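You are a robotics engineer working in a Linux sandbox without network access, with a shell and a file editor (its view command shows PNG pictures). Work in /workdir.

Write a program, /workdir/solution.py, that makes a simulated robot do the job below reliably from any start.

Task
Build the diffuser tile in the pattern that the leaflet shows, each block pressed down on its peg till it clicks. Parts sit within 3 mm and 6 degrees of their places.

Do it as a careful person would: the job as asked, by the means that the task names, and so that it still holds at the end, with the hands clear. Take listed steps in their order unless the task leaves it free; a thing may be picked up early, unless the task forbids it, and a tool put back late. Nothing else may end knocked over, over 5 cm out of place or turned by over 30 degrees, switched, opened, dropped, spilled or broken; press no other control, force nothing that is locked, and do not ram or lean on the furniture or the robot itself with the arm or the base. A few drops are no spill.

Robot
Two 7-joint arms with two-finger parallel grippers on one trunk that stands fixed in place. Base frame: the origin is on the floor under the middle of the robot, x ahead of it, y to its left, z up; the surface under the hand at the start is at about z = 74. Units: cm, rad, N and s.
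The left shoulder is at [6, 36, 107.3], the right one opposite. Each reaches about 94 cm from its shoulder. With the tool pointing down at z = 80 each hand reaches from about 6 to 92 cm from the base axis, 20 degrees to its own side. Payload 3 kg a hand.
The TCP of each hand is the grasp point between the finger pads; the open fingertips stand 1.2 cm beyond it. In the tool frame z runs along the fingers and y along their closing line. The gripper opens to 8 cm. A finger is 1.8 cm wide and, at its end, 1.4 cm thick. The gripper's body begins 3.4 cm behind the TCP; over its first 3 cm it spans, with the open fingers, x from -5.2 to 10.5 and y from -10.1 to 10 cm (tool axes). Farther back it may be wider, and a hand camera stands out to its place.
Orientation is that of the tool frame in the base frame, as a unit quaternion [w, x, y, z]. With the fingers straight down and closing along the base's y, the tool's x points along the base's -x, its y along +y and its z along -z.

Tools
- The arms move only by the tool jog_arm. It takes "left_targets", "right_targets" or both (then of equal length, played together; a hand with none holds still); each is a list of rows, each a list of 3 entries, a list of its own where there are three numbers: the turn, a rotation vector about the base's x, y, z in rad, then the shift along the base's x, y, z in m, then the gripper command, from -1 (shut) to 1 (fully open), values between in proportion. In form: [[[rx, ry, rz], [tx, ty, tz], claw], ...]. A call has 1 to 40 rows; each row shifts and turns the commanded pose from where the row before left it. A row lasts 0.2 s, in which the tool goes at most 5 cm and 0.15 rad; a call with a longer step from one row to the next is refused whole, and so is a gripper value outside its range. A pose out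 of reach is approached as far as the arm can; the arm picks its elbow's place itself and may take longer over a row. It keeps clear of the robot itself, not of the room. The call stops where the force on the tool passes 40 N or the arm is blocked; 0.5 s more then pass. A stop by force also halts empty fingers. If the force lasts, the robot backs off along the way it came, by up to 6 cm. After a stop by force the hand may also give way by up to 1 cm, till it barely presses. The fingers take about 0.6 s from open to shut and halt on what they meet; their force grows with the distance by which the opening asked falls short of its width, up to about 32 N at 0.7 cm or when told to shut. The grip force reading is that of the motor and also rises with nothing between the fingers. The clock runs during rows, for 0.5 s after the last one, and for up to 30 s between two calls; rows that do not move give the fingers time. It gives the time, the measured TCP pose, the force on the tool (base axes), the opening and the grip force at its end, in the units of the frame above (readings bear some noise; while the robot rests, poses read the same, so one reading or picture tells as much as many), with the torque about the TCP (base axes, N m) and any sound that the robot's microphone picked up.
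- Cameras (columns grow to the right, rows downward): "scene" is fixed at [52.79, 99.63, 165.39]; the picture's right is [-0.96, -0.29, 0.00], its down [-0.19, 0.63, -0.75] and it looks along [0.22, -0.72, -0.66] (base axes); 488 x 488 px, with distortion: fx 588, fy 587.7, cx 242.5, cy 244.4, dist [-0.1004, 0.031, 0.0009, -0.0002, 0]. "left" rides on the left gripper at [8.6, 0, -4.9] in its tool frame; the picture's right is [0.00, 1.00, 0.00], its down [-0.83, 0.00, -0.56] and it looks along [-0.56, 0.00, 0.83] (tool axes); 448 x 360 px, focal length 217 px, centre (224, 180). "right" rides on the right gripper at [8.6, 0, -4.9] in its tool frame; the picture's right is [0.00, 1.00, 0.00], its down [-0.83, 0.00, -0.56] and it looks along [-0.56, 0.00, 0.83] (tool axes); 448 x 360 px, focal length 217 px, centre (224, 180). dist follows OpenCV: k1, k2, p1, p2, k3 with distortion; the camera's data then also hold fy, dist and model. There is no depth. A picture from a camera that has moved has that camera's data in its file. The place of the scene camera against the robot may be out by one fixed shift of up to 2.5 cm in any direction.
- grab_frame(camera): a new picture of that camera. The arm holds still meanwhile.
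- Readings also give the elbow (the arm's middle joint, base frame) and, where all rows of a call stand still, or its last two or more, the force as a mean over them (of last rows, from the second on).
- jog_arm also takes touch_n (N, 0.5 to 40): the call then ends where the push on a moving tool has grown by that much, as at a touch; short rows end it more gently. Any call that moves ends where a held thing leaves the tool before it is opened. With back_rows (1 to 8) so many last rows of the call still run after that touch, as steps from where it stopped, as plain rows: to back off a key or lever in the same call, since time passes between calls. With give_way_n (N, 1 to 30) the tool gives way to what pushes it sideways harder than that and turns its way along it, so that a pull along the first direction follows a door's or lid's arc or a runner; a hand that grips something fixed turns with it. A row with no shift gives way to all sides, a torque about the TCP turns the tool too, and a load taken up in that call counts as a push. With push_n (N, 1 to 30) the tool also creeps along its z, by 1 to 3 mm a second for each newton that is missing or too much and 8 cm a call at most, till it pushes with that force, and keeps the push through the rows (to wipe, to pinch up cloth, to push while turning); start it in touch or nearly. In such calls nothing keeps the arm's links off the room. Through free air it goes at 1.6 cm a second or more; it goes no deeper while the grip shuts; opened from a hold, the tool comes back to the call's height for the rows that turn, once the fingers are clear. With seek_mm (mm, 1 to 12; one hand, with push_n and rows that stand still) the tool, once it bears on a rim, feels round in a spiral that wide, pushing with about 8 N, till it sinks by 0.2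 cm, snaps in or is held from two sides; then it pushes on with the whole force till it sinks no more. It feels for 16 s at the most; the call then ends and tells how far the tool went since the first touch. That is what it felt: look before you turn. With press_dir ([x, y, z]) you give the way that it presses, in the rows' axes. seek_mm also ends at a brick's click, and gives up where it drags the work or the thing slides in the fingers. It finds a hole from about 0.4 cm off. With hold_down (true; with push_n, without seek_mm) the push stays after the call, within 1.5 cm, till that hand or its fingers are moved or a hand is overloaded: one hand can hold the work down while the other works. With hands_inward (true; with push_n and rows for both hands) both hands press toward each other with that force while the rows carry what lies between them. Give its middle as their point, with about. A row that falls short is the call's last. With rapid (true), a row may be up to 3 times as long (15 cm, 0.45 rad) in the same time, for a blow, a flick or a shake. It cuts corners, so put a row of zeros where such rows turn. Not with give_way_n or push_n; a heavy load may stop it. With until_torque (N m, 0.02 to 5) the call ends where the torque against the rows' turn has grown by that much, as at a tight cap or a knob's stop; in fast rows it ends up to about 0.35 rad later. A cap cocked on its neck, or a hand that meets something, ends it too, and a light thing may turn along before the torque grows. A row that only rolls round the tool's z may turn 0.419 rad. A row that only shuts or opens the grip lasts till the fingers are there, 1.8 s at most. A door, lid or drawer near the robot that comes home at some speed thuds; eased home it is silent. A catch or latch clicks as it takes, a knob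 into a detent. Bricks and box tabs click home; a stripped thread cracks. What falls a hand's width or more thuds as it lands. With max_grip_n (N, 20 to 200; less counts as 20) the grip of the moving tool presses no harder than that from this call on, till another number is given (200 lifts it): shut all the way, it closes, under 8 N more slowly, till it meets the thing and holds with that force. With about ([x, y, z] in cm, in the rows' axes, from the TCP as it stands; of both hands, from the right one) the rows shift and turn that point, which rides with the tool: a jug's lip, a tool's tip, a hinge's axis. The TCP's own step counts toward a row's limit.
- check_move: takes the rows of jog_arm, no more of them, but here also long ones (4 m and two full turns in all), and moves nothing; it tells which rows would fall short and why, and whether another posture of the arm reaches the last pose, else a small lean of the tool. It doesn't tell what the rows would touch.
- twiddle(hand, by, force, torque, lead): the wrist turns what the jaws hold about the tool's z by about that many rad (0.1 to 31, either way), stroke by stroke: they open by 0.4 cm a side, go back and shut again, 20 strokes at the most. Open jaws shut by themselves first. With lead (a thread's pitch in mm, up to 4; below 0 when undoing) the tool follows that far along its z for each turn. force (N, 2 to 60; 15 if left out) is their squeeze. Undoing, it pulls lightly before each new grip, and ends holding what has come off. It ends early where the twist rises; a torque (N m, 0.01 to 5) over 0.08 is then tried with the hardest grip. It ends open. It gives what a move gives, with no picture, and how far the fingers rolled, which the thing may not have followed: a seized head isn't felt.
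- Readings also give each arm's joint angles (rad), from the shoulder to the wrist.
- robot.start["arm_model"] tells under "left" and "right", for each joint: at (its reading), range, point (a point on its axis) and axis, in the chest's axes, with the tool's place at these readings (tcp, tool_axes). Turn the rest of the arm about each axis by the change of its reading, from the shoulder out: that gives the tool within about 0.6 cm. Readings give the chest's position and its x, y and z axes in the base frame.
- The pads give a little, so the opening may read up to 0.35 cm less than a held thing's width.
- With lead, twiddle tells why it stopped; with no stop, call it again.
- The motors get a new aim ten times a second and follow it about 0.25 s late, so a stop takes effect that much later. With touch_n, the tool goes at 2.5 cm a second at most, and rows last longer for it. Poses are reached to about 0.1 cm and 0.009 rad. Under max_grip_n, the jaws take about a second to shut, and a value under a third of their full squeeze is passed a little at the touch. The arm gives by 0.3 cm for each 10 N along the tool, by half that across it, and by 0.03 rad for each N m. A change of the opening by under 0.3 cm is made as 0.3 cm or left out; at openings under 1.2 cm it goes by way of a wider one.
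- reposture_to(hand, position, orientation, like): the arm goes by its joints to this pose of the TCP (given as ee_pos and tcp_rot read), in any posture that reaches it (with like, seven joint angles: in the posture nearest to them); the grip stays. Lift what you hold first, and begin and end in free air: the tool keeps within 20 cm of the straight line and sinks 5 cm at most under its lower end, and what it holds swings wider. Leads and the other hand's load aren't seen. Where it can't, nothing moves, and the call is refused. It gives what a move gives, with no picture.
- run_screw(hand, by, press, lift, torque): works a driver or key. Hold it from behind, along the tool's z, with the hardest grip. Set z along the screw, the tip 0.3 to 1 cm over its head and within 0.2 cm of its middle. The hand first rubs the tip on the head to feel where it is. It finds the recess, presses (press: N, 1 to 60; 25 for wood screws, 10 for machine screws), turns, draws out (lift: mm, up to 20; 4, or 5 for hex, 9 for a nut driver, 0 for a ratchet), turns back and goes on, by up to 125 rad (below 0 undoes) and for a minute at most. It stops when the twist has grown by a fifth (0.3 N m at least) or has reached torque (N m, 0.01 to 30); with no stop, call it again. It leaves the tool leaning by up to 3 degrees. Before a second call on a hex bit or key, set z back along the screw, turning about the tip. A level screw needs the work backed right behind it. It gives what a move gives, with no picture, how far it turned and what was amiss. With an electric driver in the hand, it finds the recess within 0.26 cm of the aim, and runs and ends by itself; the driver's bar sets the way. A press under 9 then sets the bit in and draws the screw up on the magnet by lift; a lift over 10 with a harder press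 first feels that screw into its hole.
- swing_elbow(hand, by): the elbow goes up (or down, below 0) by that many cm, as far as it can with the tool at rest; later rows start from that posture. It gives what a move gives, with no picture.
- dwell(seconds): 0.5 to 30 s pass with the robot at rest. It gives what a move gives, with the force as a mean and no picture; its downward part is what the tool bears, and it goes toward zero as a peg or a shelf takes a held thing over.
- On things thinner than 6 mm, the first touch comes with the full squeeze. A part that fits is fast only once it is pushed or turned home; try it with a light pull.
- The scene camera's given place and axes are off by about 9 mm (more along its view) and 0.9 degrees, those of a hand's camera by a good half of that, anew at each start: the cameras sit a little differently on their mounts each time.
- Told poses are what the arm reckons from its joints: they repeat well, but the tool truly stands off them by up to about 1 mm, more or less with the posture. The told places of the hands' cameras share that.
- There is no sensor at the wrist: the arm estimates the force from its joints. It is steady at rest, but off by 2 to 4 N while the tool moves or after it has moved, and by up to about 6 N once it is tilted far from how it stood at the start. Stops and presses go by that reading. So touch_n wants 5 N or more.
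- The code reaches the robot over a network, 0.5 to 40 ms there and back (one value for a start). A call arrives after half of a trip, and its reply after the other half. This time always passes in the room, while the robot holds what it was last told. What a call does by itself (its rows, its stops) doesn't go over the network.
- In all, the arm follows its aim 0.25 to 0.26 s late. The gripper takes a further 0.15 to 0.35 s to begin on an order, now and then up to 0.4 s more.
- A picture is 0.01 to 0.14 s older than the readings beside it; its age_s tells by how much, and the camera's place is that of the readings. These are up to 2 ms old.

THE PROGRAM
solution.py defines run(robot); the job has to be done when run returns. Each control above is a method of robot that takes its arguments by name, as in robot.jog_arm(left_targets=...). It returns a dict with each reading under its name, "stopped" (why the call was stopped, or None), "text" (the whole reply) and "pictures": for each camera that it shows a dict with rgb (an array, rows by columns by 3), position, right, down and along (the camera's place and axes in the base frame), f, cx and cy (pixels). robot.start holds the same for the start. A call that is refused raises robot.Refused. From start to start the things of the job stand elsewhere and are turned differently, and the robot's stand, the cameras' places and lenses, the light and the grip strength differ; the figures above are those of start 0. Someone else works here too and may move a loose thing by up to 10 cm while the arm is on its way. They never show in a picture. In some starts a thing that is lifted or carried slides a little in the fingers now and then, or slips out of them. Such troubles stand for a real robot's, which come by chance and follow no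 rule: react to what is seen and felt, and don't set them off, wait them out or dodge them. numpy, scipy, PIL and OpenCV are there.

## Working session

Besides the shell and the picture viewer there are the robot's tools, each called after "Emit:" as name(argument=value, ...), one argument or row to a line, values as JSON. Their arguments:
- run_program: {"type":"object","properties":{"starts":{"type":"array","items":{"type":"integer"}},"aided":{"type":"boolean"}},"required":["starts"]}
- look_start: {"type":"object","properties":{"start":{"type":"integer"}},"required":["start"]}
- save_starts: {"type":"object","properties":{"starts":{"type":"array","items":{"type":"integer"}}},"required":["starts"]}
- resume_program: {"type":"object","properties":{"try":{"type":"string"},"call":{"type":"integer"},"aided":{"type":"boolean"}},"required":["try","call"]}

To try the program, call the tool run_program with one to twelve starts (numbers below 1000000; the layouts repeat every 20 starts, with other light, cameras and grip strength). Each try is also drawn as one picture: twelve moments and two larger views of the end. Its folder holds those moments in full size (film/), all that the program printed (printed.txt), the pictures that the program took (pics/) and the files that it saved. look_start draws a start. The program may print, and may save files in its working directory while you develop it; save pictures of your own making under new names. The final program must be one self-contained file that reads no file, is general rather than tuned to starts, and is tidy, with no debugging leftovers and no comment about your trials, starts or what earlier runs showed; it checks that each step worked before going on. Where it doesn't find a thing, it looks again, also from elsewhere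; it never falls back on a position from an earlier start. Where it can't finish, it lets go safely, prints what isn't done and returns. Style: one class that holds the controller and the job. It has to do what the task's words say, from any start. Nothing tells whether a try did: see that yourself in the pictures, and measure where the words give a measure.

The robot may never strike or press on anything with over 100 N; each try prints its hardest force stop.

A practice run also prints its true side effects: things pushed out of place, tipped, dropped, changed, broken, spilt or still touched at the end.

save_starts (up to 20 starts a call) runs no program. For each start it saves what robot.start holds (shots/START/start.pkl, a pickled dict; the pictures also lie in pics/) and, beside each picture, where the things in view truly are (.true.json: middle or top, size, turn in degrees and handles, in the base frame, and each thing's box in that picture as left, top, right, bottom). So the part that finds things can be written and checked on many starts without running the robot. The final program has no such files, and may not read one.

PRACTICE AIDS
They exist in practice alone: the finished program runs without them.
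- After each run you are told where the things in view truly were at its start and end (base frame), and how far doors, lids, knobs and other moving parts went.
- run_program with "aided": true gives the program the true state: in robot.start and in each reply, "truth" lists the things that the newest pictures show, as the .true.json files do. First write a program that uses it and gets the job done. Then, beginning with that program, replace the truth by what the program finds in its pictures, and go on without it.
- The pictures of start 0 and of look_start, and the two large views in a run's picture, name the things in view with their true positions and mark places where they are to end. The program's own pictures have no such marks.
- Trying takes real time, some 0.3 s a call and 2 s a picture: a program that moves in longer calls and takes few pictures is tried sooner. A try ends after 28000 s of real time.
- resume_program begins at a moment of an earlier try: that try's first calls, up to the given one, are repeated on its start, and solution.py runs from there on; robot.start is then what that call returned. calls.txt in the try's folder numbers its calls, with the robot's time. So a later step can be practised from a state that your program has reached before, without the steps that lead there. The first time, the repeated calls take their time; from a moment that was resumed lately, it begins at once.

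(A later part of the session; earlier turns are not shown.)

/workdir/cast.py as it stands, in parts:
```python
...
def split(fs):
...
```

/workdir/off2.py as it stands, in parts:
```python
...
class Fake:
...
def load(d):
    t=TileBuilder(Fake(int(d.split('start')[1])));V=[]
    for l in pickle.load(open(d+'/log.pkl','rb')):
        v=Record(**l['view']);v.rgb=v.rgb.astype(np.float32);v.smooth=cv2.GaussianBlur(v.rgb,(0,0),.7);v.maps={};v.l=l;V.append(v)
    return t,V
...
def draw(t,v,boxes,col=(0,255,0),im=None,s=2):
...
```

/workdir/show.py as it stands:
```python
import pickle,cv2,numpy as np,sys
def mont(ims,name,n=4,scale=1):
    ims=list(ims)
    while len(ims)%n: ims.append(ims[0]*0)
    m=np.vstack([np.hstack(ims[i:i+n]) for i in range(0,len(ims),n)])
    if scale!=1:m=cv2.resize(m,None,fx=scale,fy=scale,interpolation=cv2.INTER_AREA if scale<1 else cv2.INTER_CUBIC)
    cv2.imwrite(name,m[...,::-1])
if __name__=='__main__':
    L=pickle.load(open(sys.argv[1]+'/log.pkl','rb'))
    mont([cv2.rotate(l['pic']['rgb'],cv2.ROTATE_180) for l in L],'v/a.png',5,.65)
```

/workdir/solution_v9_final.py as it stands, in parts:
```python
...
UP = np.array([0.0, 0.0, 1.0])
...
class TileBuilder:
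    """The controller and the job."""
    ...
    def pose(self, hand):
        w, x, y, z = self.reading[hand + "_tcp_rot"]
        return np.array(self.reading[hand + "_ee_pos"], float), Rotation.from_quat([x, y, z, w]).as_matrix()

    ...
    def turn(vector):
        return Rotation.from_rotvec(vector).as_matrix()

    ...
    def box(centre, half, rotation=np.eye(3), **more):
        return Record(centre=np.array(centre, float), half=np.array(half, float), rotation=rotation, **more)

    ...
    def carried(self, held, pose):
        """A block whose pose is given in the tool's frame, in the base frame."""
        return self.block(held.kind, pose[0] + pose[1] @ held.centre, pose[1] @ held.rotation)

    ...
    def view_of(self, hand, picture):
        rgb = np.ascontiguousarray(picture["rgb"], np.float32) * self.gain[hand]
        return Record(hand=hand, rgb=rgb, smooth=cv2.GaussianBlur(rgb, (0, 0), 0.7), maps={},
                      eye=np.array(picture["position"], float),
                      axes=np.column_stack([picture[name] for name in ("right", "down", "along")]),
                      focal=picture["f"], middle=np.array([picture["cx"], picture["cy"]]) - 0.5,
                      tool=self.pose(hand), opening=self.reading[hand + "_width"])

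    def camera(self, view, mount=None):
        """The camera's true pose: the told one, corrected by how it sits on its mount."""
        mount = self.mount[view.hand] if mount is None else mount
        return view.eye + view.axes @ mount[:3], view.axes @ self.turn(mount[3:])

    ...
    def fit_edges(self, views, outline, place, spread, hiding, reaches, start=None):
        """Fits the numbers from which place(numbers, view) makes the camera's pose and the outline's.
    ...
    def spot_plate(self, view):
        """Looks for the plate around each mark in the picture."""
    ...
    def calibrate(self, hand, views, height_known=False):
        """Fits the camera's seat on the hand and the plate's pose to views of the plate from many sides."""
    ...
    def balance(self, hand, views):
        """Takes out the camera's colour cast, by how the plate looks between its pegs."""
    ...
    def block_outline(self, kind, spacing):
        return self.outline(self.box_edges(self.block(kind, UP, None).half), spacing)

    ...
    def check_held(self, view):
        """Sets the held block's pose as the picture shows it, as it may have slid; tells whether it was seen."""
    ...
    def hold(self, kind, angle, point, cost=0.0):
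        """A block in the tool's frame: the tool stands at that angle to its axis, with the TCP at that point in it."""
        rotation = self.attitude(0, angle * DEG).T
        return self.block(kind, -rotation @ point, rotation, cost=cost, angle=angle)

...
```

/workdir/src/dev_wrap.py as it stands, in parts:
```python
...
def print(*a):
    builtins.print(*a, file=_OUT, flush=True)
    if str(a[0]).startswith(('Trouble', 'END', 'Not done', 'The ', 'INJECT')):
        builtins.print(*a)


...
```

```bash
cd /workdir && cat src/30_vision.py
```

```text
    # ------------------------------------------------------------------ pictures

    def look(self, hand):
        return self.view_of(hand, self.robot.grab_frame(camera=hand)["pictures"][hand])

    def lens_in_tool(self, hand):
        """The told place of the hand's camera and the way that it looks, in the tool's frame."""
        picture, (position, rotation) = self.robot.start["pictures"][hand], self.pose(hand)
        return (picture["position"] - position) @ rotation, picture["along"] @ rotation

    def viewpoint(self, hand, target, rotation, least):
        """The nearest pose in free air, at least that far off, from which the camera looks at the target."""
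        place, along = self.lens[hand]
        poses = [self.within_reach(hand, (target - rotation @ (place + distance * along), rotation), 1.5)
                 for distance in np.arange(least, 60)]
        return poses[np.argmax(self.clearances(hand, poses, OPEN, self.obstacles()) > 2)]

    def look_from(self, hand, pose):
        """A picture from the pose, or from as near to it as the arm reaches; None if that is not in free air."""
        pose = self.within_reach(hand, pose, 1.5)
        if self.clearances(hand, [pose], OPEN, self.obstacles())[0] < 1.5 or self.heading(hand, pose)[1] < 0.05:
            return None
        self.go(hand, pose)
        self.set_fingers(hand, OPEN)
        return self.look(hand)

    def circle(self, hand, target, attitudes, distance):
        """Pictures of the target from all round."""
        side, arm, views = SIDE[hand], target - self.shoulder(hand), []
        for yaw, lean, roll in attitudes:
            rotation = self.attitude(np.arctan2(arm[1], arm[0]) + side * yaw * DEG, lean * DEG, side * roll * DEG)
            views.append(self.look_from(hand, self.viewpoint(hand, target, rotation, distance)))
        return [view for view in views if view]

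    def view_of(self, hand, picture):
        rgb = np.ascontiguousarray(picture["rgb"], np.float32) * self.gain[hand]
        return Record(hand=hand, rgb=rgb, smooth=cv2.GaussianBlur(rgb, (0, 0), 0.7), maps={},
                      eye=np.array(picture["position"], float),
                      axes=np.column_stack([picture[name] for name in ("right", "down", "along")]),
                      focal=picture["f"], middle=np.array([picture["cx"], picture["cy"]]) - 0.5,
                      tool=self.pose(hand), opening=self.reading[hand + "_width"])

    def camera(self, view, mount=None):
        """The camera's true pose: the told one, corrected by how it sits on its mount."""
        mount = self.mount[view.hand] if mount is None else mount
        return view.eye + view.axes @ mount[:3], view.axes @ self.turn(mount[3:])

    def project(self, view, points, camera=None):
        eye, axes = camera or self.camera(view)
        local = (points - eye) @ axes
        return local[..., :2] / np.maximum(local[..., 2:], 0.1) * view.focal + view.middle

    def rays(self, view, pixels):
        flat = (np.asarray(pixels, float) - view.middle) / view.focal
        return np.column_stack([flat, np.ones(len(flat))]) @ self.camera(view)[1].T

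    def on_level(self, view, pixels, height):
        eye, rays = self.camera(view)[0], self.rays(view, pixels)
        return eye + rays * ((height - eye[2]) / rays[:, 2:])

    @staticmethod
    def inside(view, pixels, border=3):
        return ((pixels >= border) & (pixels < np.array(view.rgb.shape[1::-1]) - 1 - border)).all(-1)

    def fingers(self, view):
        return [self.box(part.centre, part.half + 0.2, part.rotation)
                for part in self.hand_boxes(view.tool, view.opening)[-6:]]

    @staticmethod
    def edge_maps(view, blur):
        """For each of 12 directions, how clearly an edge runs that way at each pixel, from 0 to 1."""
        if blur not in view.maps:
            image = np.log(view.smooth + 14)
            grad_u, grad_v = (cv2.Sobel(image, cv2.CV_32F, *order, scale=1 / 8) for order in ((1, 0), (0, 1)))
            v, u = np.mgrid[-4:5, -4:5]
            maps = []
            for angle in np.arange(12) * np.pi / 12:
                c, s = np.float32(np.cos(angle)), np.float32(np.sin(angle))
                kernel = np.exp(-(c * u + s * v) ** 2 / 8 - (c * v - s * u) ** 2 / 0.5)
                across, along = (np.linalg.norm(cv2.filter2D(grad, -1, kernel / kernel.sum()), axis=2)
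                                 for grad in (c * grad_v - s * grad_u, c * grad_u + s * grad_v))
                strength = np.maximum(across - 1.5 * along - 0.01, 0)
                strength = strength / (strength + 0.04) * (across / (cv2.dilate(across, np.ones((3, 3))) + 1e-6)) ** 2
                spread = cv2.dilate(strength, cv2.getStructuringElement(cv2.MORPH_ELLIPSE, (2 * blur + 1,) * 2))
                maps.append(cv2.GaussianBlur(spread, (0, 0), 0.5 + blur / 2))
            view.maps[blur] = (np.array(maps) * 255).astype(np.uint8)
        return view.maps[blur]

    def depth_map(self, view, boxes):
        """How far along the camera's axis the fingers or the boxes lie, at every third pixel."""
        v, u = np.mgrid[1:view.rgb.shape[0]:3, 1:view.rgb.shape[1]:3]
        rays = self.rays(view, np.column_stack([u.ravel(), v.ravel()]))
        return self.first_hit(self.camera(view)[0], rays, self.fingers(view) + boxes).reshape(u.shape)

    def edge_scores(self, scene, outline, centres, rotations, blur):
        """For many poses of an outline: the mean clearness of its edges in view, and the share in view."""
        total, count = np.zeros((2, len(centres)))
        for view, depth in zip(scene.views, scene.depths):
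            eye, axes = self.camera(view)
            maps = self.edge_maps(view, blur)
            shifts, turns = ((centres - eye) @ axes).astype(np.float32), (axes.T @ rotations).astype(np.float32)
            middles = self.project(view, centres)
            in_view = np.flatnonzero(self.inside(view, middles, -60))
            for some in np.array_split(in_view, len(in_view) // 2000 + 1):
                turned = np.tensordot(turns[some], outline.astype(np.float32), (2, 2))
                point, way, normal_a, normal_b = turned.transpose(3, 1, 0, 2)
                point = point + shifts[some].T[:, :, None]
                flat = point[:2] / np.maximum(point[2], 0.1)
                u, v = (flat[k] * view.focal + (view.middle[k] + 0.5) for k in (0, 1))
                seen = (np.minimum((normal_a * point).sum(0), (normal_b * point).sum(0)) < 0) & (u > 2) & (v > 2)
                seen &= (u < maps.shape[2] - 3) & (v < maps.shape[1] - 3)
                u, v = (u * seen).astype(int), (v * seen).astype(int)
                seen &= point[2] < depth[v // 3, u // 3] + 0.5
                slope = way[:2] - flat * way[2]
                direction = np.rint(np.arctan2(slope[1], slope[0]) * (12 / np.pi)).astype(int) % 12
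                total[some] += (maps[direction, v, u] * seen).sum(1) / 255
                count[some] += seen.sum(1)
        return total / (count + 0.1 * len(outline) * len(scene.views)), count / len(outline)

    def match_edges(self, view, camera, pose, outline, hiding, reach):
        """The outline's points in view, their normals in the picture and the edge found near each."""
        point, way, normal_a, normal_b = (outline @ pose[1].T).swapaxes(0, 1)
        point = point + pose[0]
        sight = point - camera[0]
        facing = np.array([(normal * sight).sum(1) for normal in (normal_a, normal_b)]) / np.linalg.norm(sight, axis=1)
        pixel = self.project(view, point, camera)
        sliver = (abs(facing).min(0) < 0.06) & (facing.max(0) < 0)
        seen = (facing.min(0) < -0.06) & ~sliver & self.inside(view, pixel, 5)
        seen[seen] = self.first_hit(camera[0], sight[seen], self.fingers(view) + hiding, 0.08) > 0.97
        if not seen.any():
            return None
        pixel = pixel[seen]
        along = self.project(view, point[seen] + 0.01 * way[seen], camera) - pixel
        along /= np.linalg.norm(along, axis=1, keepdims=True) + 1e-12
        normal = along[:, ::-1] * [-1, 1]
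        offsets = np.arange(-reach - 1, reach + 1.1, 0.5)
        line = pixel[:, None] + offsets[:, None] * normal[:, None]
        profile = sum(cv2.remap(view.smooth, (line + k * along[:, None]).astype(np.float32), None, cv2.INTER_CUBIC,
                                borderMode=cv2.BORDER_REPLICATE) for k in (-1.2, 0, 1.2)) / 3
        slope = np.linalg.norm(profile[:, 2:] - profile[:, :-2], axis=2)
        before, here, after = slope[:, :-2], slope[:, 1:-1], slope[:, 2:]
        contrast = here / (np.linalg.norm(profile[:, 2:-2], axis=2) + 25)
        merit = np.sqrt(contrast) * ((here >= before) & (here > after)) * np.exp(-0.7 * (offsets[2:-2] / reach) ** 2)
        best = np.arange(len(pixel)), merit.argmax(1)
        shift = offsets[2:-2][best[1]] + 0.25 * ((before - after) / np.minimum(before - 2 * here + after, -1e-6))[best]
        weight = np.clip((contrast[best] - 0.015) / 0.05, 0, 1) * (merit[best] > 0)
        found = pixel + np.where(weight > 0, shift, 0)[:, None] * normal
        return Record(points=outline[seen, 0], normal=normal, pixel=found, weight=weight)

    def fit_edges(self, views, outline, place, spread, hiding, reaches, start=None):
        """Fits the numbers from which place(numbers, view) makes the camera's pose and the outline's.

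        The numbers are expected within spread of zero.  Gives them, the share of the outline's points
        in view that lie on an edge, and how many points are in view.
        """
        numbers = np.zeros(len(spread)) if start is None else start
        for reach in reaches:
            matches = [(view, self.match_edges(view, *place(numbers, view), outline, hiding, reach)) for view in views]
            matches = [(view, match) for view, match in matches if match]
            if not matches:
                return numbers, 0.0, 0
            weight = np.concatenate([match.weight for _, match in matches])

            def misses(trial):
                parts = []
                for view, match in matches:
                    camera, (centre, rotation) = place(trial, view)
                    pixels = self.project(view, match.points @ rotation.T + centre, camera)
                    parts.append(((pixels - match.pixel) * match.normal).sum(1))
                return np.concatenate(parts)

            for _ in range(3):
                miss = misses(numbers)
                slopes = np.column_stack([misses(numbers + 1e-3 * step) - miss for step in np.diag(spread)]) * 1e3
                trust = weight / (1 + (miss / (0.25 * reach + 0.1)) ** 2)
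                numbers = numbers - spread * np.linalg.solve(slopes.T * trust @ slopes + np.eye(len(spread)),
                                                             slopes.T * trust @ miss + numbers / spread)
        return numbers, float(np.mean((weight > 0.3) & (abs(misses(numbers)) < 0.8))), len(weight)
```

```bash
cd /workdir && ls runs/*/log.pkl | awk -F/ '{printf "%s ", $2}'; echo; grep -l check_held t*.py; cat src/40_plate.py | sed -n '/def calibrate/,$p'; sed -n '/def block(/,/def likeness/p;/def gripped/,/def pinch/p' solution.py; ls runs/027_start105/pics/*.png | head -40 | xargs -n1 basename | tr '\n' ' '; nproc
```

```text
003_start0 004_start0 005_start0 006_start7 007_start1 007_start13 007_start2 007_start3 007_start4 007_start5 008_start0 009_start1 009_start2 009_start3 009_start4 009_start5 009_start6 009_start7 009_start8 011_start20 011_start21 011_start22 011_start23 011_start24 011_start25 011_start26 011_start27 012_start28 012_start29 012_start30 012_start31 012_start32 012_start33 012_start34 012_start35 015_start36 015_start37 015_start38 015_start39 015_start40 015_start41 015_start42 015_start43 016_start44 016_start45 016_start46 016_start47 016_start48 016_start49 016_start50 016_start51 017_start52 017_start53 017_start54 017_start55 017_start56 017_start57 017_start58 017_start59 025_start61 025_start71 025_start80 025_start81 025_start82 025_start83 
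t12.py
    def calibrate(self, hand, views, height_known=False):
        """Fits the camera's seat on the hand and the plate's pose to views of the plate from many sides."""
        plate = self.plate
        spread = np.array([0.6, 0.6, 0.6, 0.01, 0.01, 0.01, 2.0, 2.0, 1e-4 if height_known else 2.0, 0.1])

        def place(numbers, view):
            pose = plate.centre + numbers[6:9], self.turn(numbers[9] * UP) @ plate.rotation
            return self.camera(view, numbers[:6]), pose

        square = self.cell_offset(plate.mark) + MARK_HALF * np.array([[1, 1, 0], [1, -1, 0], [-1, -1, 0], [-1, 1, 0]])
        sightings = []
        for view in views:
            expected = self.project(view, square @ plate.rotation.T + plate.centre)
            middles = [corners.mean(0) for corners in self.marks(view)
                       if 0.55 < cv2.contourArea(np.float32(corners)) / cv2.contourArea(np.float32(expected)) < 1.6]
            middle = min(middles, key=lambda middle: np.linalg.norm(middle - expected.mean(0)), default=np.inf)
            if np.linalg.norm(middle - expected.mean(0)) < 45:
                sightings.append((view, middle))
        if len(sightings) < 4:
            return False

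        def misses(numbers):
            parts = [numbers / spread]
            for view, middle in sightings:
                camera, (centre, rotation) = place(numbers, view)
                parts.append(self.project(view, square @ rotation.T + centre, camera).mean(0) - middle)
            return np.concatenate(parts)

        numbers = least_squares(misses, np.zeros(10), x_scale=spread, loss="soft_l1").x
        rim = self.outline(self.plate_edges(plate.mark, []), 0.5)
        numbers = self.fit_edges(views, rim, place, spread, [], (6, 4, 2), numbers)[0]
        whole = self.outline(self.plate_edges(plate.mark, [cell for cell in CELLS if cell != plate.mark]), 0.4)
        numbers, support, _ = self.fit_edges(views, whole, place, spread, [], (2, 1.5, 1.5), numbers)
        if support < 0.4:
            return False
        self.mount[hand] = numbers[:6]
        plate.centre, plate.rotation = place(numbers, views[0])[1]
        return True

    def balance(self, hand, views):
        """Takes out the camera's colour cast, by how the plate looks between its pegs."""
        offsets = np.array([self.cell_offset(between) for between in itertools.product((0.5, 1.5, 2.5), repeat=2)])
        colours = []
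        for view in views:
            pixels = self.project(view, offsets @ self.plate.rotation.T + self.plate.centre)
            colours += [view.smooth[v, u] for u, v in np.rint(pixels[self.inside(view, pixels)]).astype(int)]
        self.gain[hand] *= PLATE_COLOUR / np.median(colours, axis=0)

    def find_plate(self):
        """Looks for the plate from where the hands are, then from further places over the table."""
        views = [self.view_of(hand, self.robot.start["pictures"][hand]) for hand in HANDS]
        self.plate = self.spot_plate(views[0]) or self.spot_plate(views[1])
        self.park(*HANDS)
        for ahead, aside, hand in itertools.product((64, 48, 74), (8, 26, 44), HANDS):
            if self.plate is None:
                view = self.look_from(hand, (np.array([ahead, SIDE[hand] * aside, 104.0]), self.attitude(0)))
                self.plate = view and self.spot_plate(view)
        if self.plate is None:
            raise self.Trouble("the plate was not found")

    def measure_plate(self, hand):
        """Calibrates the hand's camera on the plate; looks a second time from further off if that fails."""
        for distance in (18, 24):
            views = self.circle(hand, self.plate.centre, ROUND_PLATE, distance)
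            if self.calibrate(hand, views):
                self.circles[hand] = views
                self.balance(hand, views)
                return
        self.plate = None
        raise self.Trouble(f"the plate could not be measured with the {hand} camera")

    def refine_plate(self, view):
        """Fits the plate, with the blocks on it, to this picture; tells how much of its outline lies on edges."""
        plate, held = self.plate, self.held[view.hand]
        edges = list(self.plate_edges(plate.mark, [cell for cell in self.pattern if cell not in self.seated]))
        for cell in self.seated:
            half = self.seat(cell).half
            edges += self.box_edges(half, self.cell_offset(cell) + UP * half[2])

        def place(numbers, _):
            return self.camera(view), (plate.centre + numbers[:3], self.turn(numbers[3] * UP) @ plate.rotation)

        hiding = self.solids()[:-1] + ([self.carried(held, view.tool)] if held else [])
        outline, spread = self.outline(edges, 0.3), np.array([0.1, 0.1, 0.003, 0.005])
        numbers, support, count = self.fit_edges([view], outline, place, spread, hiding, (5, 3, 2, 1.5))
        if support > 0.4 and count > 60:
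            plate.centre, plate.rotation = place(numbers, view)[1]
        return support

    def block(self, kind, centre, rotation, moves=0, doubtful=False, **more):
        """A block; its z axis runs from the end with the hole to its top."""
        half = np.array([WIDTH, WIDTH, LENGTH[kind]]) / 2
        return self.box(centre, half, rotation, kind=kind, moves=moves, doubtful=doubtful, **more)

    def block_outline(self, kind, spacing):
        return self.outline(self.box_edges(self.block(kind, UP, None).half), spacing)

    @staticmethod
    def likeness(view, kind):
    def gripped(self, block, pose, width):
        """The block in the frame of a tool that has closed on it to that width; its faces turn to the pads."""
        rotation = pose[1].T @ block.rotation
        k = np.argmax(abs(rotation[1]) * (abs(2 * block.half - width) < 0.3))
        if abs(2 * block.half[k] - width) < 0.3:
            squaring = Rotation.align_vectors([0, np.sign(rotation[1, k]), 0], rotation[:, k])[0]
            rotation = squaring.as_matrix() @ rotation
        return self.block(block.kind, (block.centre - pose[0]) @ pose[1] * [1, 0, 1], rotation, moves=block.moves)

    def pinch(self, hand, block, axes, room, opening):
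000_left.png 000_right.png 000_scene.png 005_left.png 007_left.png 010_left.png 013_left.png 015_left.png 018_left.png 022_right.png 025_right.png 027_right.png 030_right.png 032_right.png 035_right.png 039_left.png 042_left.png 044_left.png 046_left.png 049_left.png 051_left.png 055_right.png 057_right.png 059_right.png 061_right.png 065_left.png 077_right.png 089_left.png 098_left.png 108_left.png 117_left.png 125_left.png 134_left.png 150_left.png 160_left.png 169_left.png 177_left.png 187_left.png 196_left.png 207_right.png 2
```

```bash
cd /workdir && for f in $(grep -l check_held t*.py); do echo "== $f"; cat $f | head -60; done; cat lib0.py | head -60
```

```text
== t12.py
from off2 import *
t,V=load('runs/009_start6');ims=[]
for k in (41,42):
    v=V[k];state(t,v);h=t.held[v.hand];n=t.check_held(v,h)
    ims+=[draw(t,v,[]),draw(t,v,[t.carried(n,v.tool)])]
mont(ims,'v/a.png',2,.75)
import numpy as np, pickle, cv2
from scipy.spatial.transform import Rotation as Rot
DOWN=np.diag([-1.,1,-1])
def ori(yaw=0,lean=0):
    return Rot.from_euler('z',yaw,degrees=True).as_matrix()@Rot.from_euler('y',-lean,degrees=True).as_matrix()@DOWN
class X:
    def __init__(s,robot):
        s.r=robot;s.last=robot.start;s.grip={'left':1.,'right':1.};s.log=[]
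    def pose(s,h):
        q=s.last[h+'_tcp_rot'];return np.array(s.last[h+'_ee_pos'],float),Rot.from_quat([*q[1:],q[0]]).as_matrix()
    def rows(s,h,p,R,step=4.,g=None):
        p0,R0=s.pose(h)
        if R is None:R=R0
        if g is not None:s.grip[h]=g
        rv=Rot.from_matrix(R@R0.T).as_rotvec();d=np.array(p,float)-p0
        n=int(max(1,np.ceil(np.linalg.norm(d)/step),np.ceil(np.linalg.norm(rv)/0.14)))
        return [[list(rv/n),list(d/n/100),s.grip[h]]]*n
    def jog(s,h,rows,**k):
        s.last=s.r.jog_arm(**{h+'_targets':rows},**k);return s.last
    def go(s,h,p,R=None,step=4.,g=None,**k):
        o=s.jog(h,s.rows(h,p,R,step,g),**k)
        pp,RR=s.pose(h)
        print('go',h,np.round(p,2),'->',pp,'rot err',None if R is None else np.round(Rot.from_matrix(R@RR.T).as_rotvec(),4),o['stopped'],o[h+'_force'],o[h+'_width'],o['time_s'],list(o.get('pictures',{})))
        return o
    def pic(s,c):
        o=s.r.grab_frame(camera=c);p=o['pictures'][c]
        s.log.append({'cam':c,'pic':p,'read':{k:v for k,v in s.last.items() if k!='pictures'},'o':{k:v for k,v in o.items() if k!='pictures'}})
        pickle.dump(s.log,open('log.pkl','wb'));return o
    def brief(s,h,o,tag=''):
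        extra=[l for l in o['text'].split('\n') if not l.startswith(('left_','right_','chest','time_s','left joints','right joints'))]
        print(tag,o['time_s'],o[h+'_ee_pos'],'F',o[h+'_force'],'T',o[h+'_wrist_torque'],'w',o[h+'_width'],o[h+'_finger_force'],o['stopped'],extra)
    def mv(s,h,p,R=None,step=4.,g=None,tag='',**k):
        o=s.jog(h,s.rows(h,p,R,step,g),**k);s.brief(h,o,tag);return o
    def hold(s,h,n=1,g=None,tag='',**k):
        if g is not None:s.grip[h]=g
        o=s.jog(h,[[[0,0,0],[0,0,0],s.grip[h]]]*n,**k);s.brief(h,o,tag);return o
def cell(r,c): return np.array([75+(1.5-r)*4.3,11+(1.5-c)*4.3])
```

```bash
cd /workdir && cat off2.py off.py | head -90; cat > held_data.py <<'EOF'
"""Collects views with a held block from the dev logs, with the truth nearest the hand."""
import glob, pickle, numpy as np
out=[]
for f in sorted(glob.glob('runs/01[1-7]*/log.pkl')+glob.glob('runs/025*/log.pkl')):
    for k,e in enumerate(pickle.load(open(f,'rb'))):
        if not e['state']: continue
        s=pickle.loads(e['state']); h=e['view']['hand']
        if s['held'][h] is None or not e['truth']: continue
        held=s['held'][h]; p,R=e['view']['tool']
        c=p+R@held.centre
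        tr=[x for x in e['truth'] if held.kind in x['name']]
        tr=min(tr,key=lambda x:np.linalg.norm(np.array(x['centre'])-c),default=None)
        if tr is None or np.linalg.norm(np.array(tr['centre'])-c)>4: continue
        out.append(dict(run=f.split('/')[1],k=k,view=e['view'],held=held,mount=s['mount'][h],truth=tr))
pickle.dump(out,open('held.pkl','wb')); print(len(out))
for o in out:
    p,R=o['view']['tool']; h=o['held']; d=(np.array(o['truth']['centre'])-p)@R-h.centre
    tilt=np.degrees(np.arccos(np.clip((R@h.rotation)[2,2],-1,1)))
    if np.linalg.norm(d)>0.3 or abs(tilt-o['truth']['tilt'])>1.9: print(o['run'],o['k'],h.kind,d.round(2),round(tilt,1),o['truth']['tilt'])
EOF
python held_data.py
```

```text
import pickle,glob,time,numpy as np,cv2,sys,json
from show import mont
exec(''.join(open(f).read() for f in sorted(glob.glob('/workdir/src/[0-9]*.py'))))
np.set_printoptions(precision=2,suppress=True,linewidth=170)
class Fake:
    def __init__(s,n): s.start=pickle.load(open(f'/workdir/shots/{n%20}/start.pkl','rb'))
def load(d):
    t=TileBuilder(Fake(int(d.split('start')[1])));V=[]
    for l in pickle.load(open(d+'/log.pkl','rb')):
        v=Record(**l['view']);v.rgb=v.rgb.astype(np.float32);v.smooth=cv2.GaussianBlur(v.rgb,(0,0),.7);v.maps={};v.l=l;V.append(v)
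    return t,V
def state(t,v):
    vars(t).update(pickle.loads(v.l['state']));t.reading=v.l['reading']
def draw(t,v,boxes,col=(0,255,0),im=None,s=2):
    if im is None: im=cv2.resize(((v.rgb/255)**.7*255).astype(np.uint8),None,fx=s,fy=s,interpolation=cv2.INTER_CUBIC)
    for b in boxes:
        for a,e,n1,n2 in t.box_edges(b.half):
            P=np.array([a,e])@b.rotation.T+b.centre;d=P[0]-t.camera(v)[0]
            if min(d@b.rotation@n1,d@b.rotation@n2)>0:continue
            u=(t.project(v,P)+.5)*s-.5
            if abs(u).max()<5000:cv2.line(im,tuple((u[0]*16).astype(int).tolist()),tuple((u[1]*16).astype(int).tolist()),col,1,cv2.LINE_AA,4)
    return im
def pic(v): return ((v.rgb/255)**.7*255).astype(np.uint8)
import pickle,glob,time,numpy as np,cv2,sys,json
from show import mont
exec(''.join(open(f).read() for f in sorted(glob.glob('/workdir/src/[0-9]*.py'))))
np.set_printoptions(precision=2,suppress=True,linewidth=170)
class Fake:
    def __init__(s,n): s.start=pickle.load(open(f'/workdir/shots/{n%20}/start.pkl','rb'))
def load(d):
    t=TileBuilder(Fake(int(d.split('start')[1])));V=[]
    for l in pickle.load(open(d+'/log.pkl','rb')):
        t.reading=l['read'];v=t.view_of(l['hand'],l['pic']);v.tag=l['tag'];v.l=l;V.append(v)
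    return t,V
RUNS=sorted(glob.glob('/workdir/runs/00[67]_*'))
TRUE=[(x['name'].split()[1],np.array(x['centre']),x['yaw']) for x in json.load(open('/workdir/shots/0/pics/000_scene.true.json'))['things'][:15]]
def draw(t,v,boxes,col=(0,255,0),im=None,s=2):
    if im is None: im=cv2.resize(((v.rgb/255)**.7*255).astype(np.uint8),None,fx=s,fy=s,interpolation=cv2.INTER_CUBIC)
    for b in boxes:
        for a,e,n1,n2 in t.box_edges(b.half):
            P=np.array([a,e])@b.rotation.T+b.centre;d=P[0]-t.camera(v)[0]
            if min(d@b.rotation@n1,d@b.rotation@n2)>0:continue
            u=(t.project(v,P)+.5)*s-.5
            if abs(u).max()<5000:cv2.line(im,tuple((u[0]*16).astype(int).tolist()),tuple((u[1]*16).astype(int).tolist()),col,1,cv2.LINE_AA,4)
    return im
def calibrated(d):
    t,V=load(d);t.plate=t.spot_plate([v for v in V if v.tag=='survey'][0])
    for h in HANDS[::-1]: t.calibrate(h,[v for v in V if v.tag=='calib' and v.hand==h])
    return t,V
def trueboxes(t): return [t.box(c,[2,2,LENGTH[k]/2],t.turn(y*DEG*UP),kind=k) for k,c,y in TRUE]
746
011_start21 91 cedar [ 0.18 -0.01 -0.28] 0.2 0
011_start22 83 cedar [ 0.07 -0.02  0.42] 0.2 0
011_start22 186 oak [ 0.4   0.03 -0.35] 0.2 1
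011_start24 98 cedar [ 0.31 -0.06 -0.25] 0.2 0
011_start24 127 oak [0.69 0.01 1.74] 0.3 1
011_start25 27 birch [ 0.04 -0.01  0.38] 0.1 0
011_start26 155 cedar [ 0.21  0.09 -0.24] 0.4 0
011_start26 173 walnut [ 0.29 -0.13 -0.11] 0.5 0
011_start26 175 walnut [ 0.32 -0.15 -0.16] 0.2 0
012_start29 96 cedar [ 0.25  0.14 -0.21] 0.2 0
012_start29 144 oak [0.41 0.25 0.21] 89.8 84
012_start29 152 oak [-0.07 -0.04 -0.11] 0.1 179
012_start29 160 oak [0.28 0.1  0.06] 90.0 90
012_start30 273 walnut [ 0.01 -0.04 -0.48] 90.0 95
012_start30 281 walnut [ 0.06  0.05 -0.05] 0.3 180
012_start30 366 walnut [ 0.15 -0.02 -0.07] 0.4 179
012_start32 96 cedar [0.37 0.05 1.43] 0.2 0
012_start32 209 walnut [ 0.02  0.   -0.06] 0.6 180
012_start32 270 walnut [ 0.16 -0.04 -0.17] 0.2 180
012_start35 187 cedar [-0.02 -0.1   0.44] 90.3 90
012_start35 261 oak [2.7  0.15 1.  ] 0.4 37
012_start35 262 oak [ 1.81  0.19 -0.91] 0.2 31
012_start35 263 oak [ 0.64  0.1  -0.26] 0.2 10
012_start35 264 oak [0.2  0.05 0.41] 89.7 82
015_start41 74 birch [0.42 0.01 0.06] 0.2 0
015_start42 191 walnut [ 0.14  0.05 -0.27] 0.2 0
015_start43 91 walnut [-0.04 -0.01  1.38] 0.4 0
016_start48 102 cedar [-0.14  0.13 -0.17] 90.3 99
016_start48 103 cedar [ 0.52  0.12 -0.64] 89.9 97
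016_start48 311 walnut [0.1  0.02 1.55] 0.2 0
016_start49 237 oak [-1.05 -0.01  1.68] 0.2 37
016_start49 238 oak [-0.95  0.07  1.49] 0.0 42
016_start49 239 oak [-0.9   0.03  1.48] 0.1 42
016_start49 240 oak [-0.81  0.01  1.45] 0.2 43
016_start50 289 walnut [ 0.2  -0.15 -0.19] 0.3 1
016_start51 159 walnut [-1.67  0.05  1.64] 0.8 39
016_start51 160 walnut [-1.43  0.06  1.65] 0.1 42
016_start51 161 walnut [-1.34  0.04  1.69] 0.2 43
016_start51 162 walnut [-1.4  -0.03  1.64] 0.4 43
016_start51 163 walnut [-1.36  0.    1.71] 0.3 43
016_start51 164 walnut [-1.29  0.    1.61] 0.3 44
017_start52 222 walnut [ 0.19 -0.03 -0.25] 0.1 1
017_start53 108 oak [-0.09  0.01  0.56] 0.1 0
017_start56 92 birch [-0.02 -0.01  0.84] 0.3 0
017_start58 170 oak [ 0.28 -0.   -0.23] 0.4 1
017_start58 216 oak [ 0.3   0.07 -0.17] 0.3 0
017_start58 261 walnut [ 0.15  0.   -0.27] 0.1 0
025_start61 110 oak [0.11 0.02 0.33] 89.6 92
025_start61 160 walnut [ 0.28  0.01 -0.17] 0.1 0
```

```bash
cd /workdir && cat > h105.py <<'EOF'
from off2 import *
def pics(run,names,t):
    V=[]
    for n in names:
        hand=n.split('_')[1]
        c=json.load(open(f'runs/{run}/pics/{n}.json')); c['rgb']=cv2.imread(f'runs/{run}/pics/{n}.png')[...,::-1]
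        p0=t.robot.start['pictures'][hand]; t.reading=t.robot.start; P0,R0=t.pose(hand)
        A0=np.column_stack([p0[k] for k in ('right','down','along')]); A=np.column_stack([c[k] for k in ('right','down','along')])
        R=Rotation.from_matrix(A@(R0.T@A0).T).as_matrix(); P=np.array(c['position'])-R@t.lens[hand][0]
        v=t.view_of(hand,c); v.tool=(P,R); v.name=n; V.append(v)
    return V
if __name__=='__main__':
    t=TileBuilder(Fake(0)); run='027_start105'
    V=pics(run,[f'{k:03d}_left' for k in (5,7,10,13,15,18)],t)
    t.plate=t.spot_plate(V[0]) or t.spot_plate(V[1]); print(t.calibrate('left',V),t.plate.centre,t.mount)
    t.balance('left',V); t.plate.centre[2]=77.4; t.calibrate('left',V,True); print(t.mount['left'])
    W=pics(run,['364_left','370_left'],t)
    t.held['left']=t.hold('walnut',0,UP*(5.5-0.8)); ims=[]; out=[]
    for v in W:
        v.opening=4.0; h=t.held['left']
        out.append(dict(run=run,k=v.name,view={k:x for k,x in vars(v).items() if k not in('smooth','maps')},held=h,mount=t.mount['left'],truth=None))
        t.check_held(v); n=t.held['left']; print(v.tool[0],n.centre,n.rotation[:,2],getattr(n,'support',None),n.doubtful)
        ims+=[draw(t,v,[]),draw(t,v,[t.carried(n,v.tool)])]
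    pickle.dump(out,open('held105.pkl','wb'))
    mont(ims,'v/a.png',2,.9)
EOF
python h105.py
```

```text
True [75.   10.94 77.41] {'left': array([0.22, 0.06, 0.46, 0.  , 0.  , 0.01]), 'right': array([0., 0., 0., 0., 0., 0.])}
[0.22 0.06 0.47 0.   0.   0.01]
[81.45 17.28 98.58] [0.47 0.   5.08] [-0.03  0.   -1.  ] 0.6353591160220995 False
[ 81.23  17.19 100.41] [0.31 0.05 4.43] [-0.13  0.   -0.99] 0.7359550561797753 False
```

View /workdir/v/a.png

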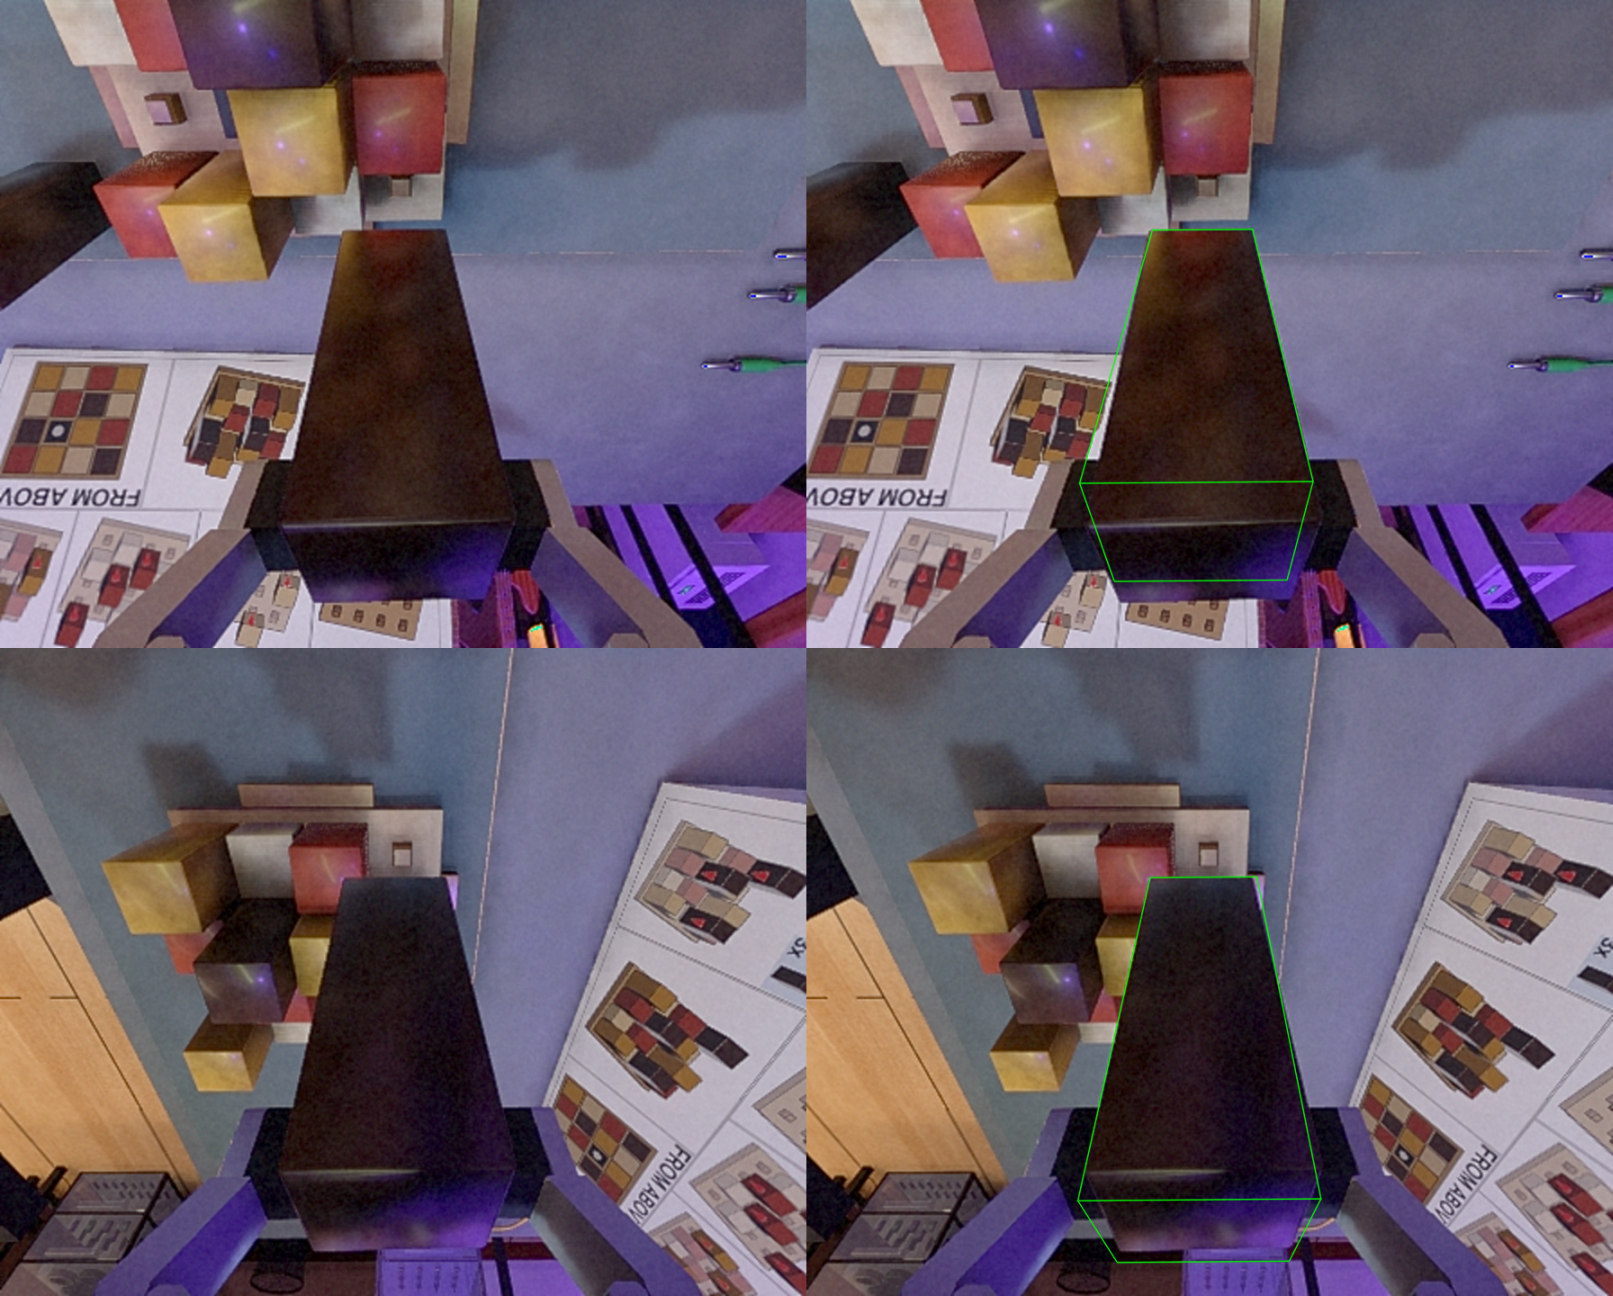

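```bash
cd /workdir && cat > h105b.py <<'EOF'
from off2 import *
D=pickle.load(open('held105.pkl','rb'))
t=TileBuilder(Fake(0)); ims=[]
def mkview(o):
    v=Record(**o['view']);v.rgb=v.rgb.astype(np.float32);v.smooth=cv2.GaussianBlur(v.rgb,(0,0),.7);v.maps={};return v
for o in D:
    v=mkview(o); t.mount['left']=o['mount']
    position,rotation=v.tool
    for ang in (5,):
        held=t.hold('walnut',ang,UP*(5.5-0.8)); print('held',held.centre,held.rotation[:,2])
        outline=t.block_outline('walnut',0.2)
        for sp in ([.3,.05,.3,1e-4,1e-4,1e-4],[.3,.05,.3,1e-4,.1,1e-4],[.3,.1,.3,.02,.1,.02]):
            def place(numbers,_):
                return t.camera(v),(position+rotation@(held.centre+numbers[:3]),rotation@t.turn(numbers[3:])@held.rotation)
            n,s,c=t.fit_edges([v],outline,place,np.array(sp),[],(6,4,2.5,2)); print(n[:3],np.degrees(n[3:]),s,c)
        ims+=[draw(t,v,[t.carried(held,v.tool)]),draw(t,v,[t.box(place(n,0)[1][0],held.half,place(n,0)[1][1])])]
        t.held['left']=held; t.check_held(v); n=t.held['left']; print('->',n.centre,n.rotation[:,2],n.support)
mont(ims,'v/a.png',2,.9)
EOF
python h105b.py
```

```text
held [0.41 0.   4.68] [-0.09  0.   -1.  ]
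[-0.03  0.05 -0.  ] [ 0.  0. -0.] 0.5449438202247191 178
[-0.07  0.05  0.03] [ 0.    0.53 -0.  ] 0.5561797752808989 178
[-0.07  0.03  0.02] [ 1.03  0.47 -0.24] 0.943502824858757 177
-> [ 0.15 -0.02  4.94] [-0.12  0.   -0.99] 0.7126436781609196
held [0.41 0.   4.68] [-0.09  0.   -1.  ]
[-0.02  0.08  0.01] [ 0. -0. -0.] 0.5819209039548022 177
[-0.02  0.08  0.01] [ 0.  0. -0.] 0.5875706214689266 177
[-0.04  0.04  0.01] [ 0.93 -0.22  0.49] 0.9606741573033708 178
-> [ 0.13 -0.01  4.71] [-0.15 -0.   -0.99] 0.7267441860465116
```

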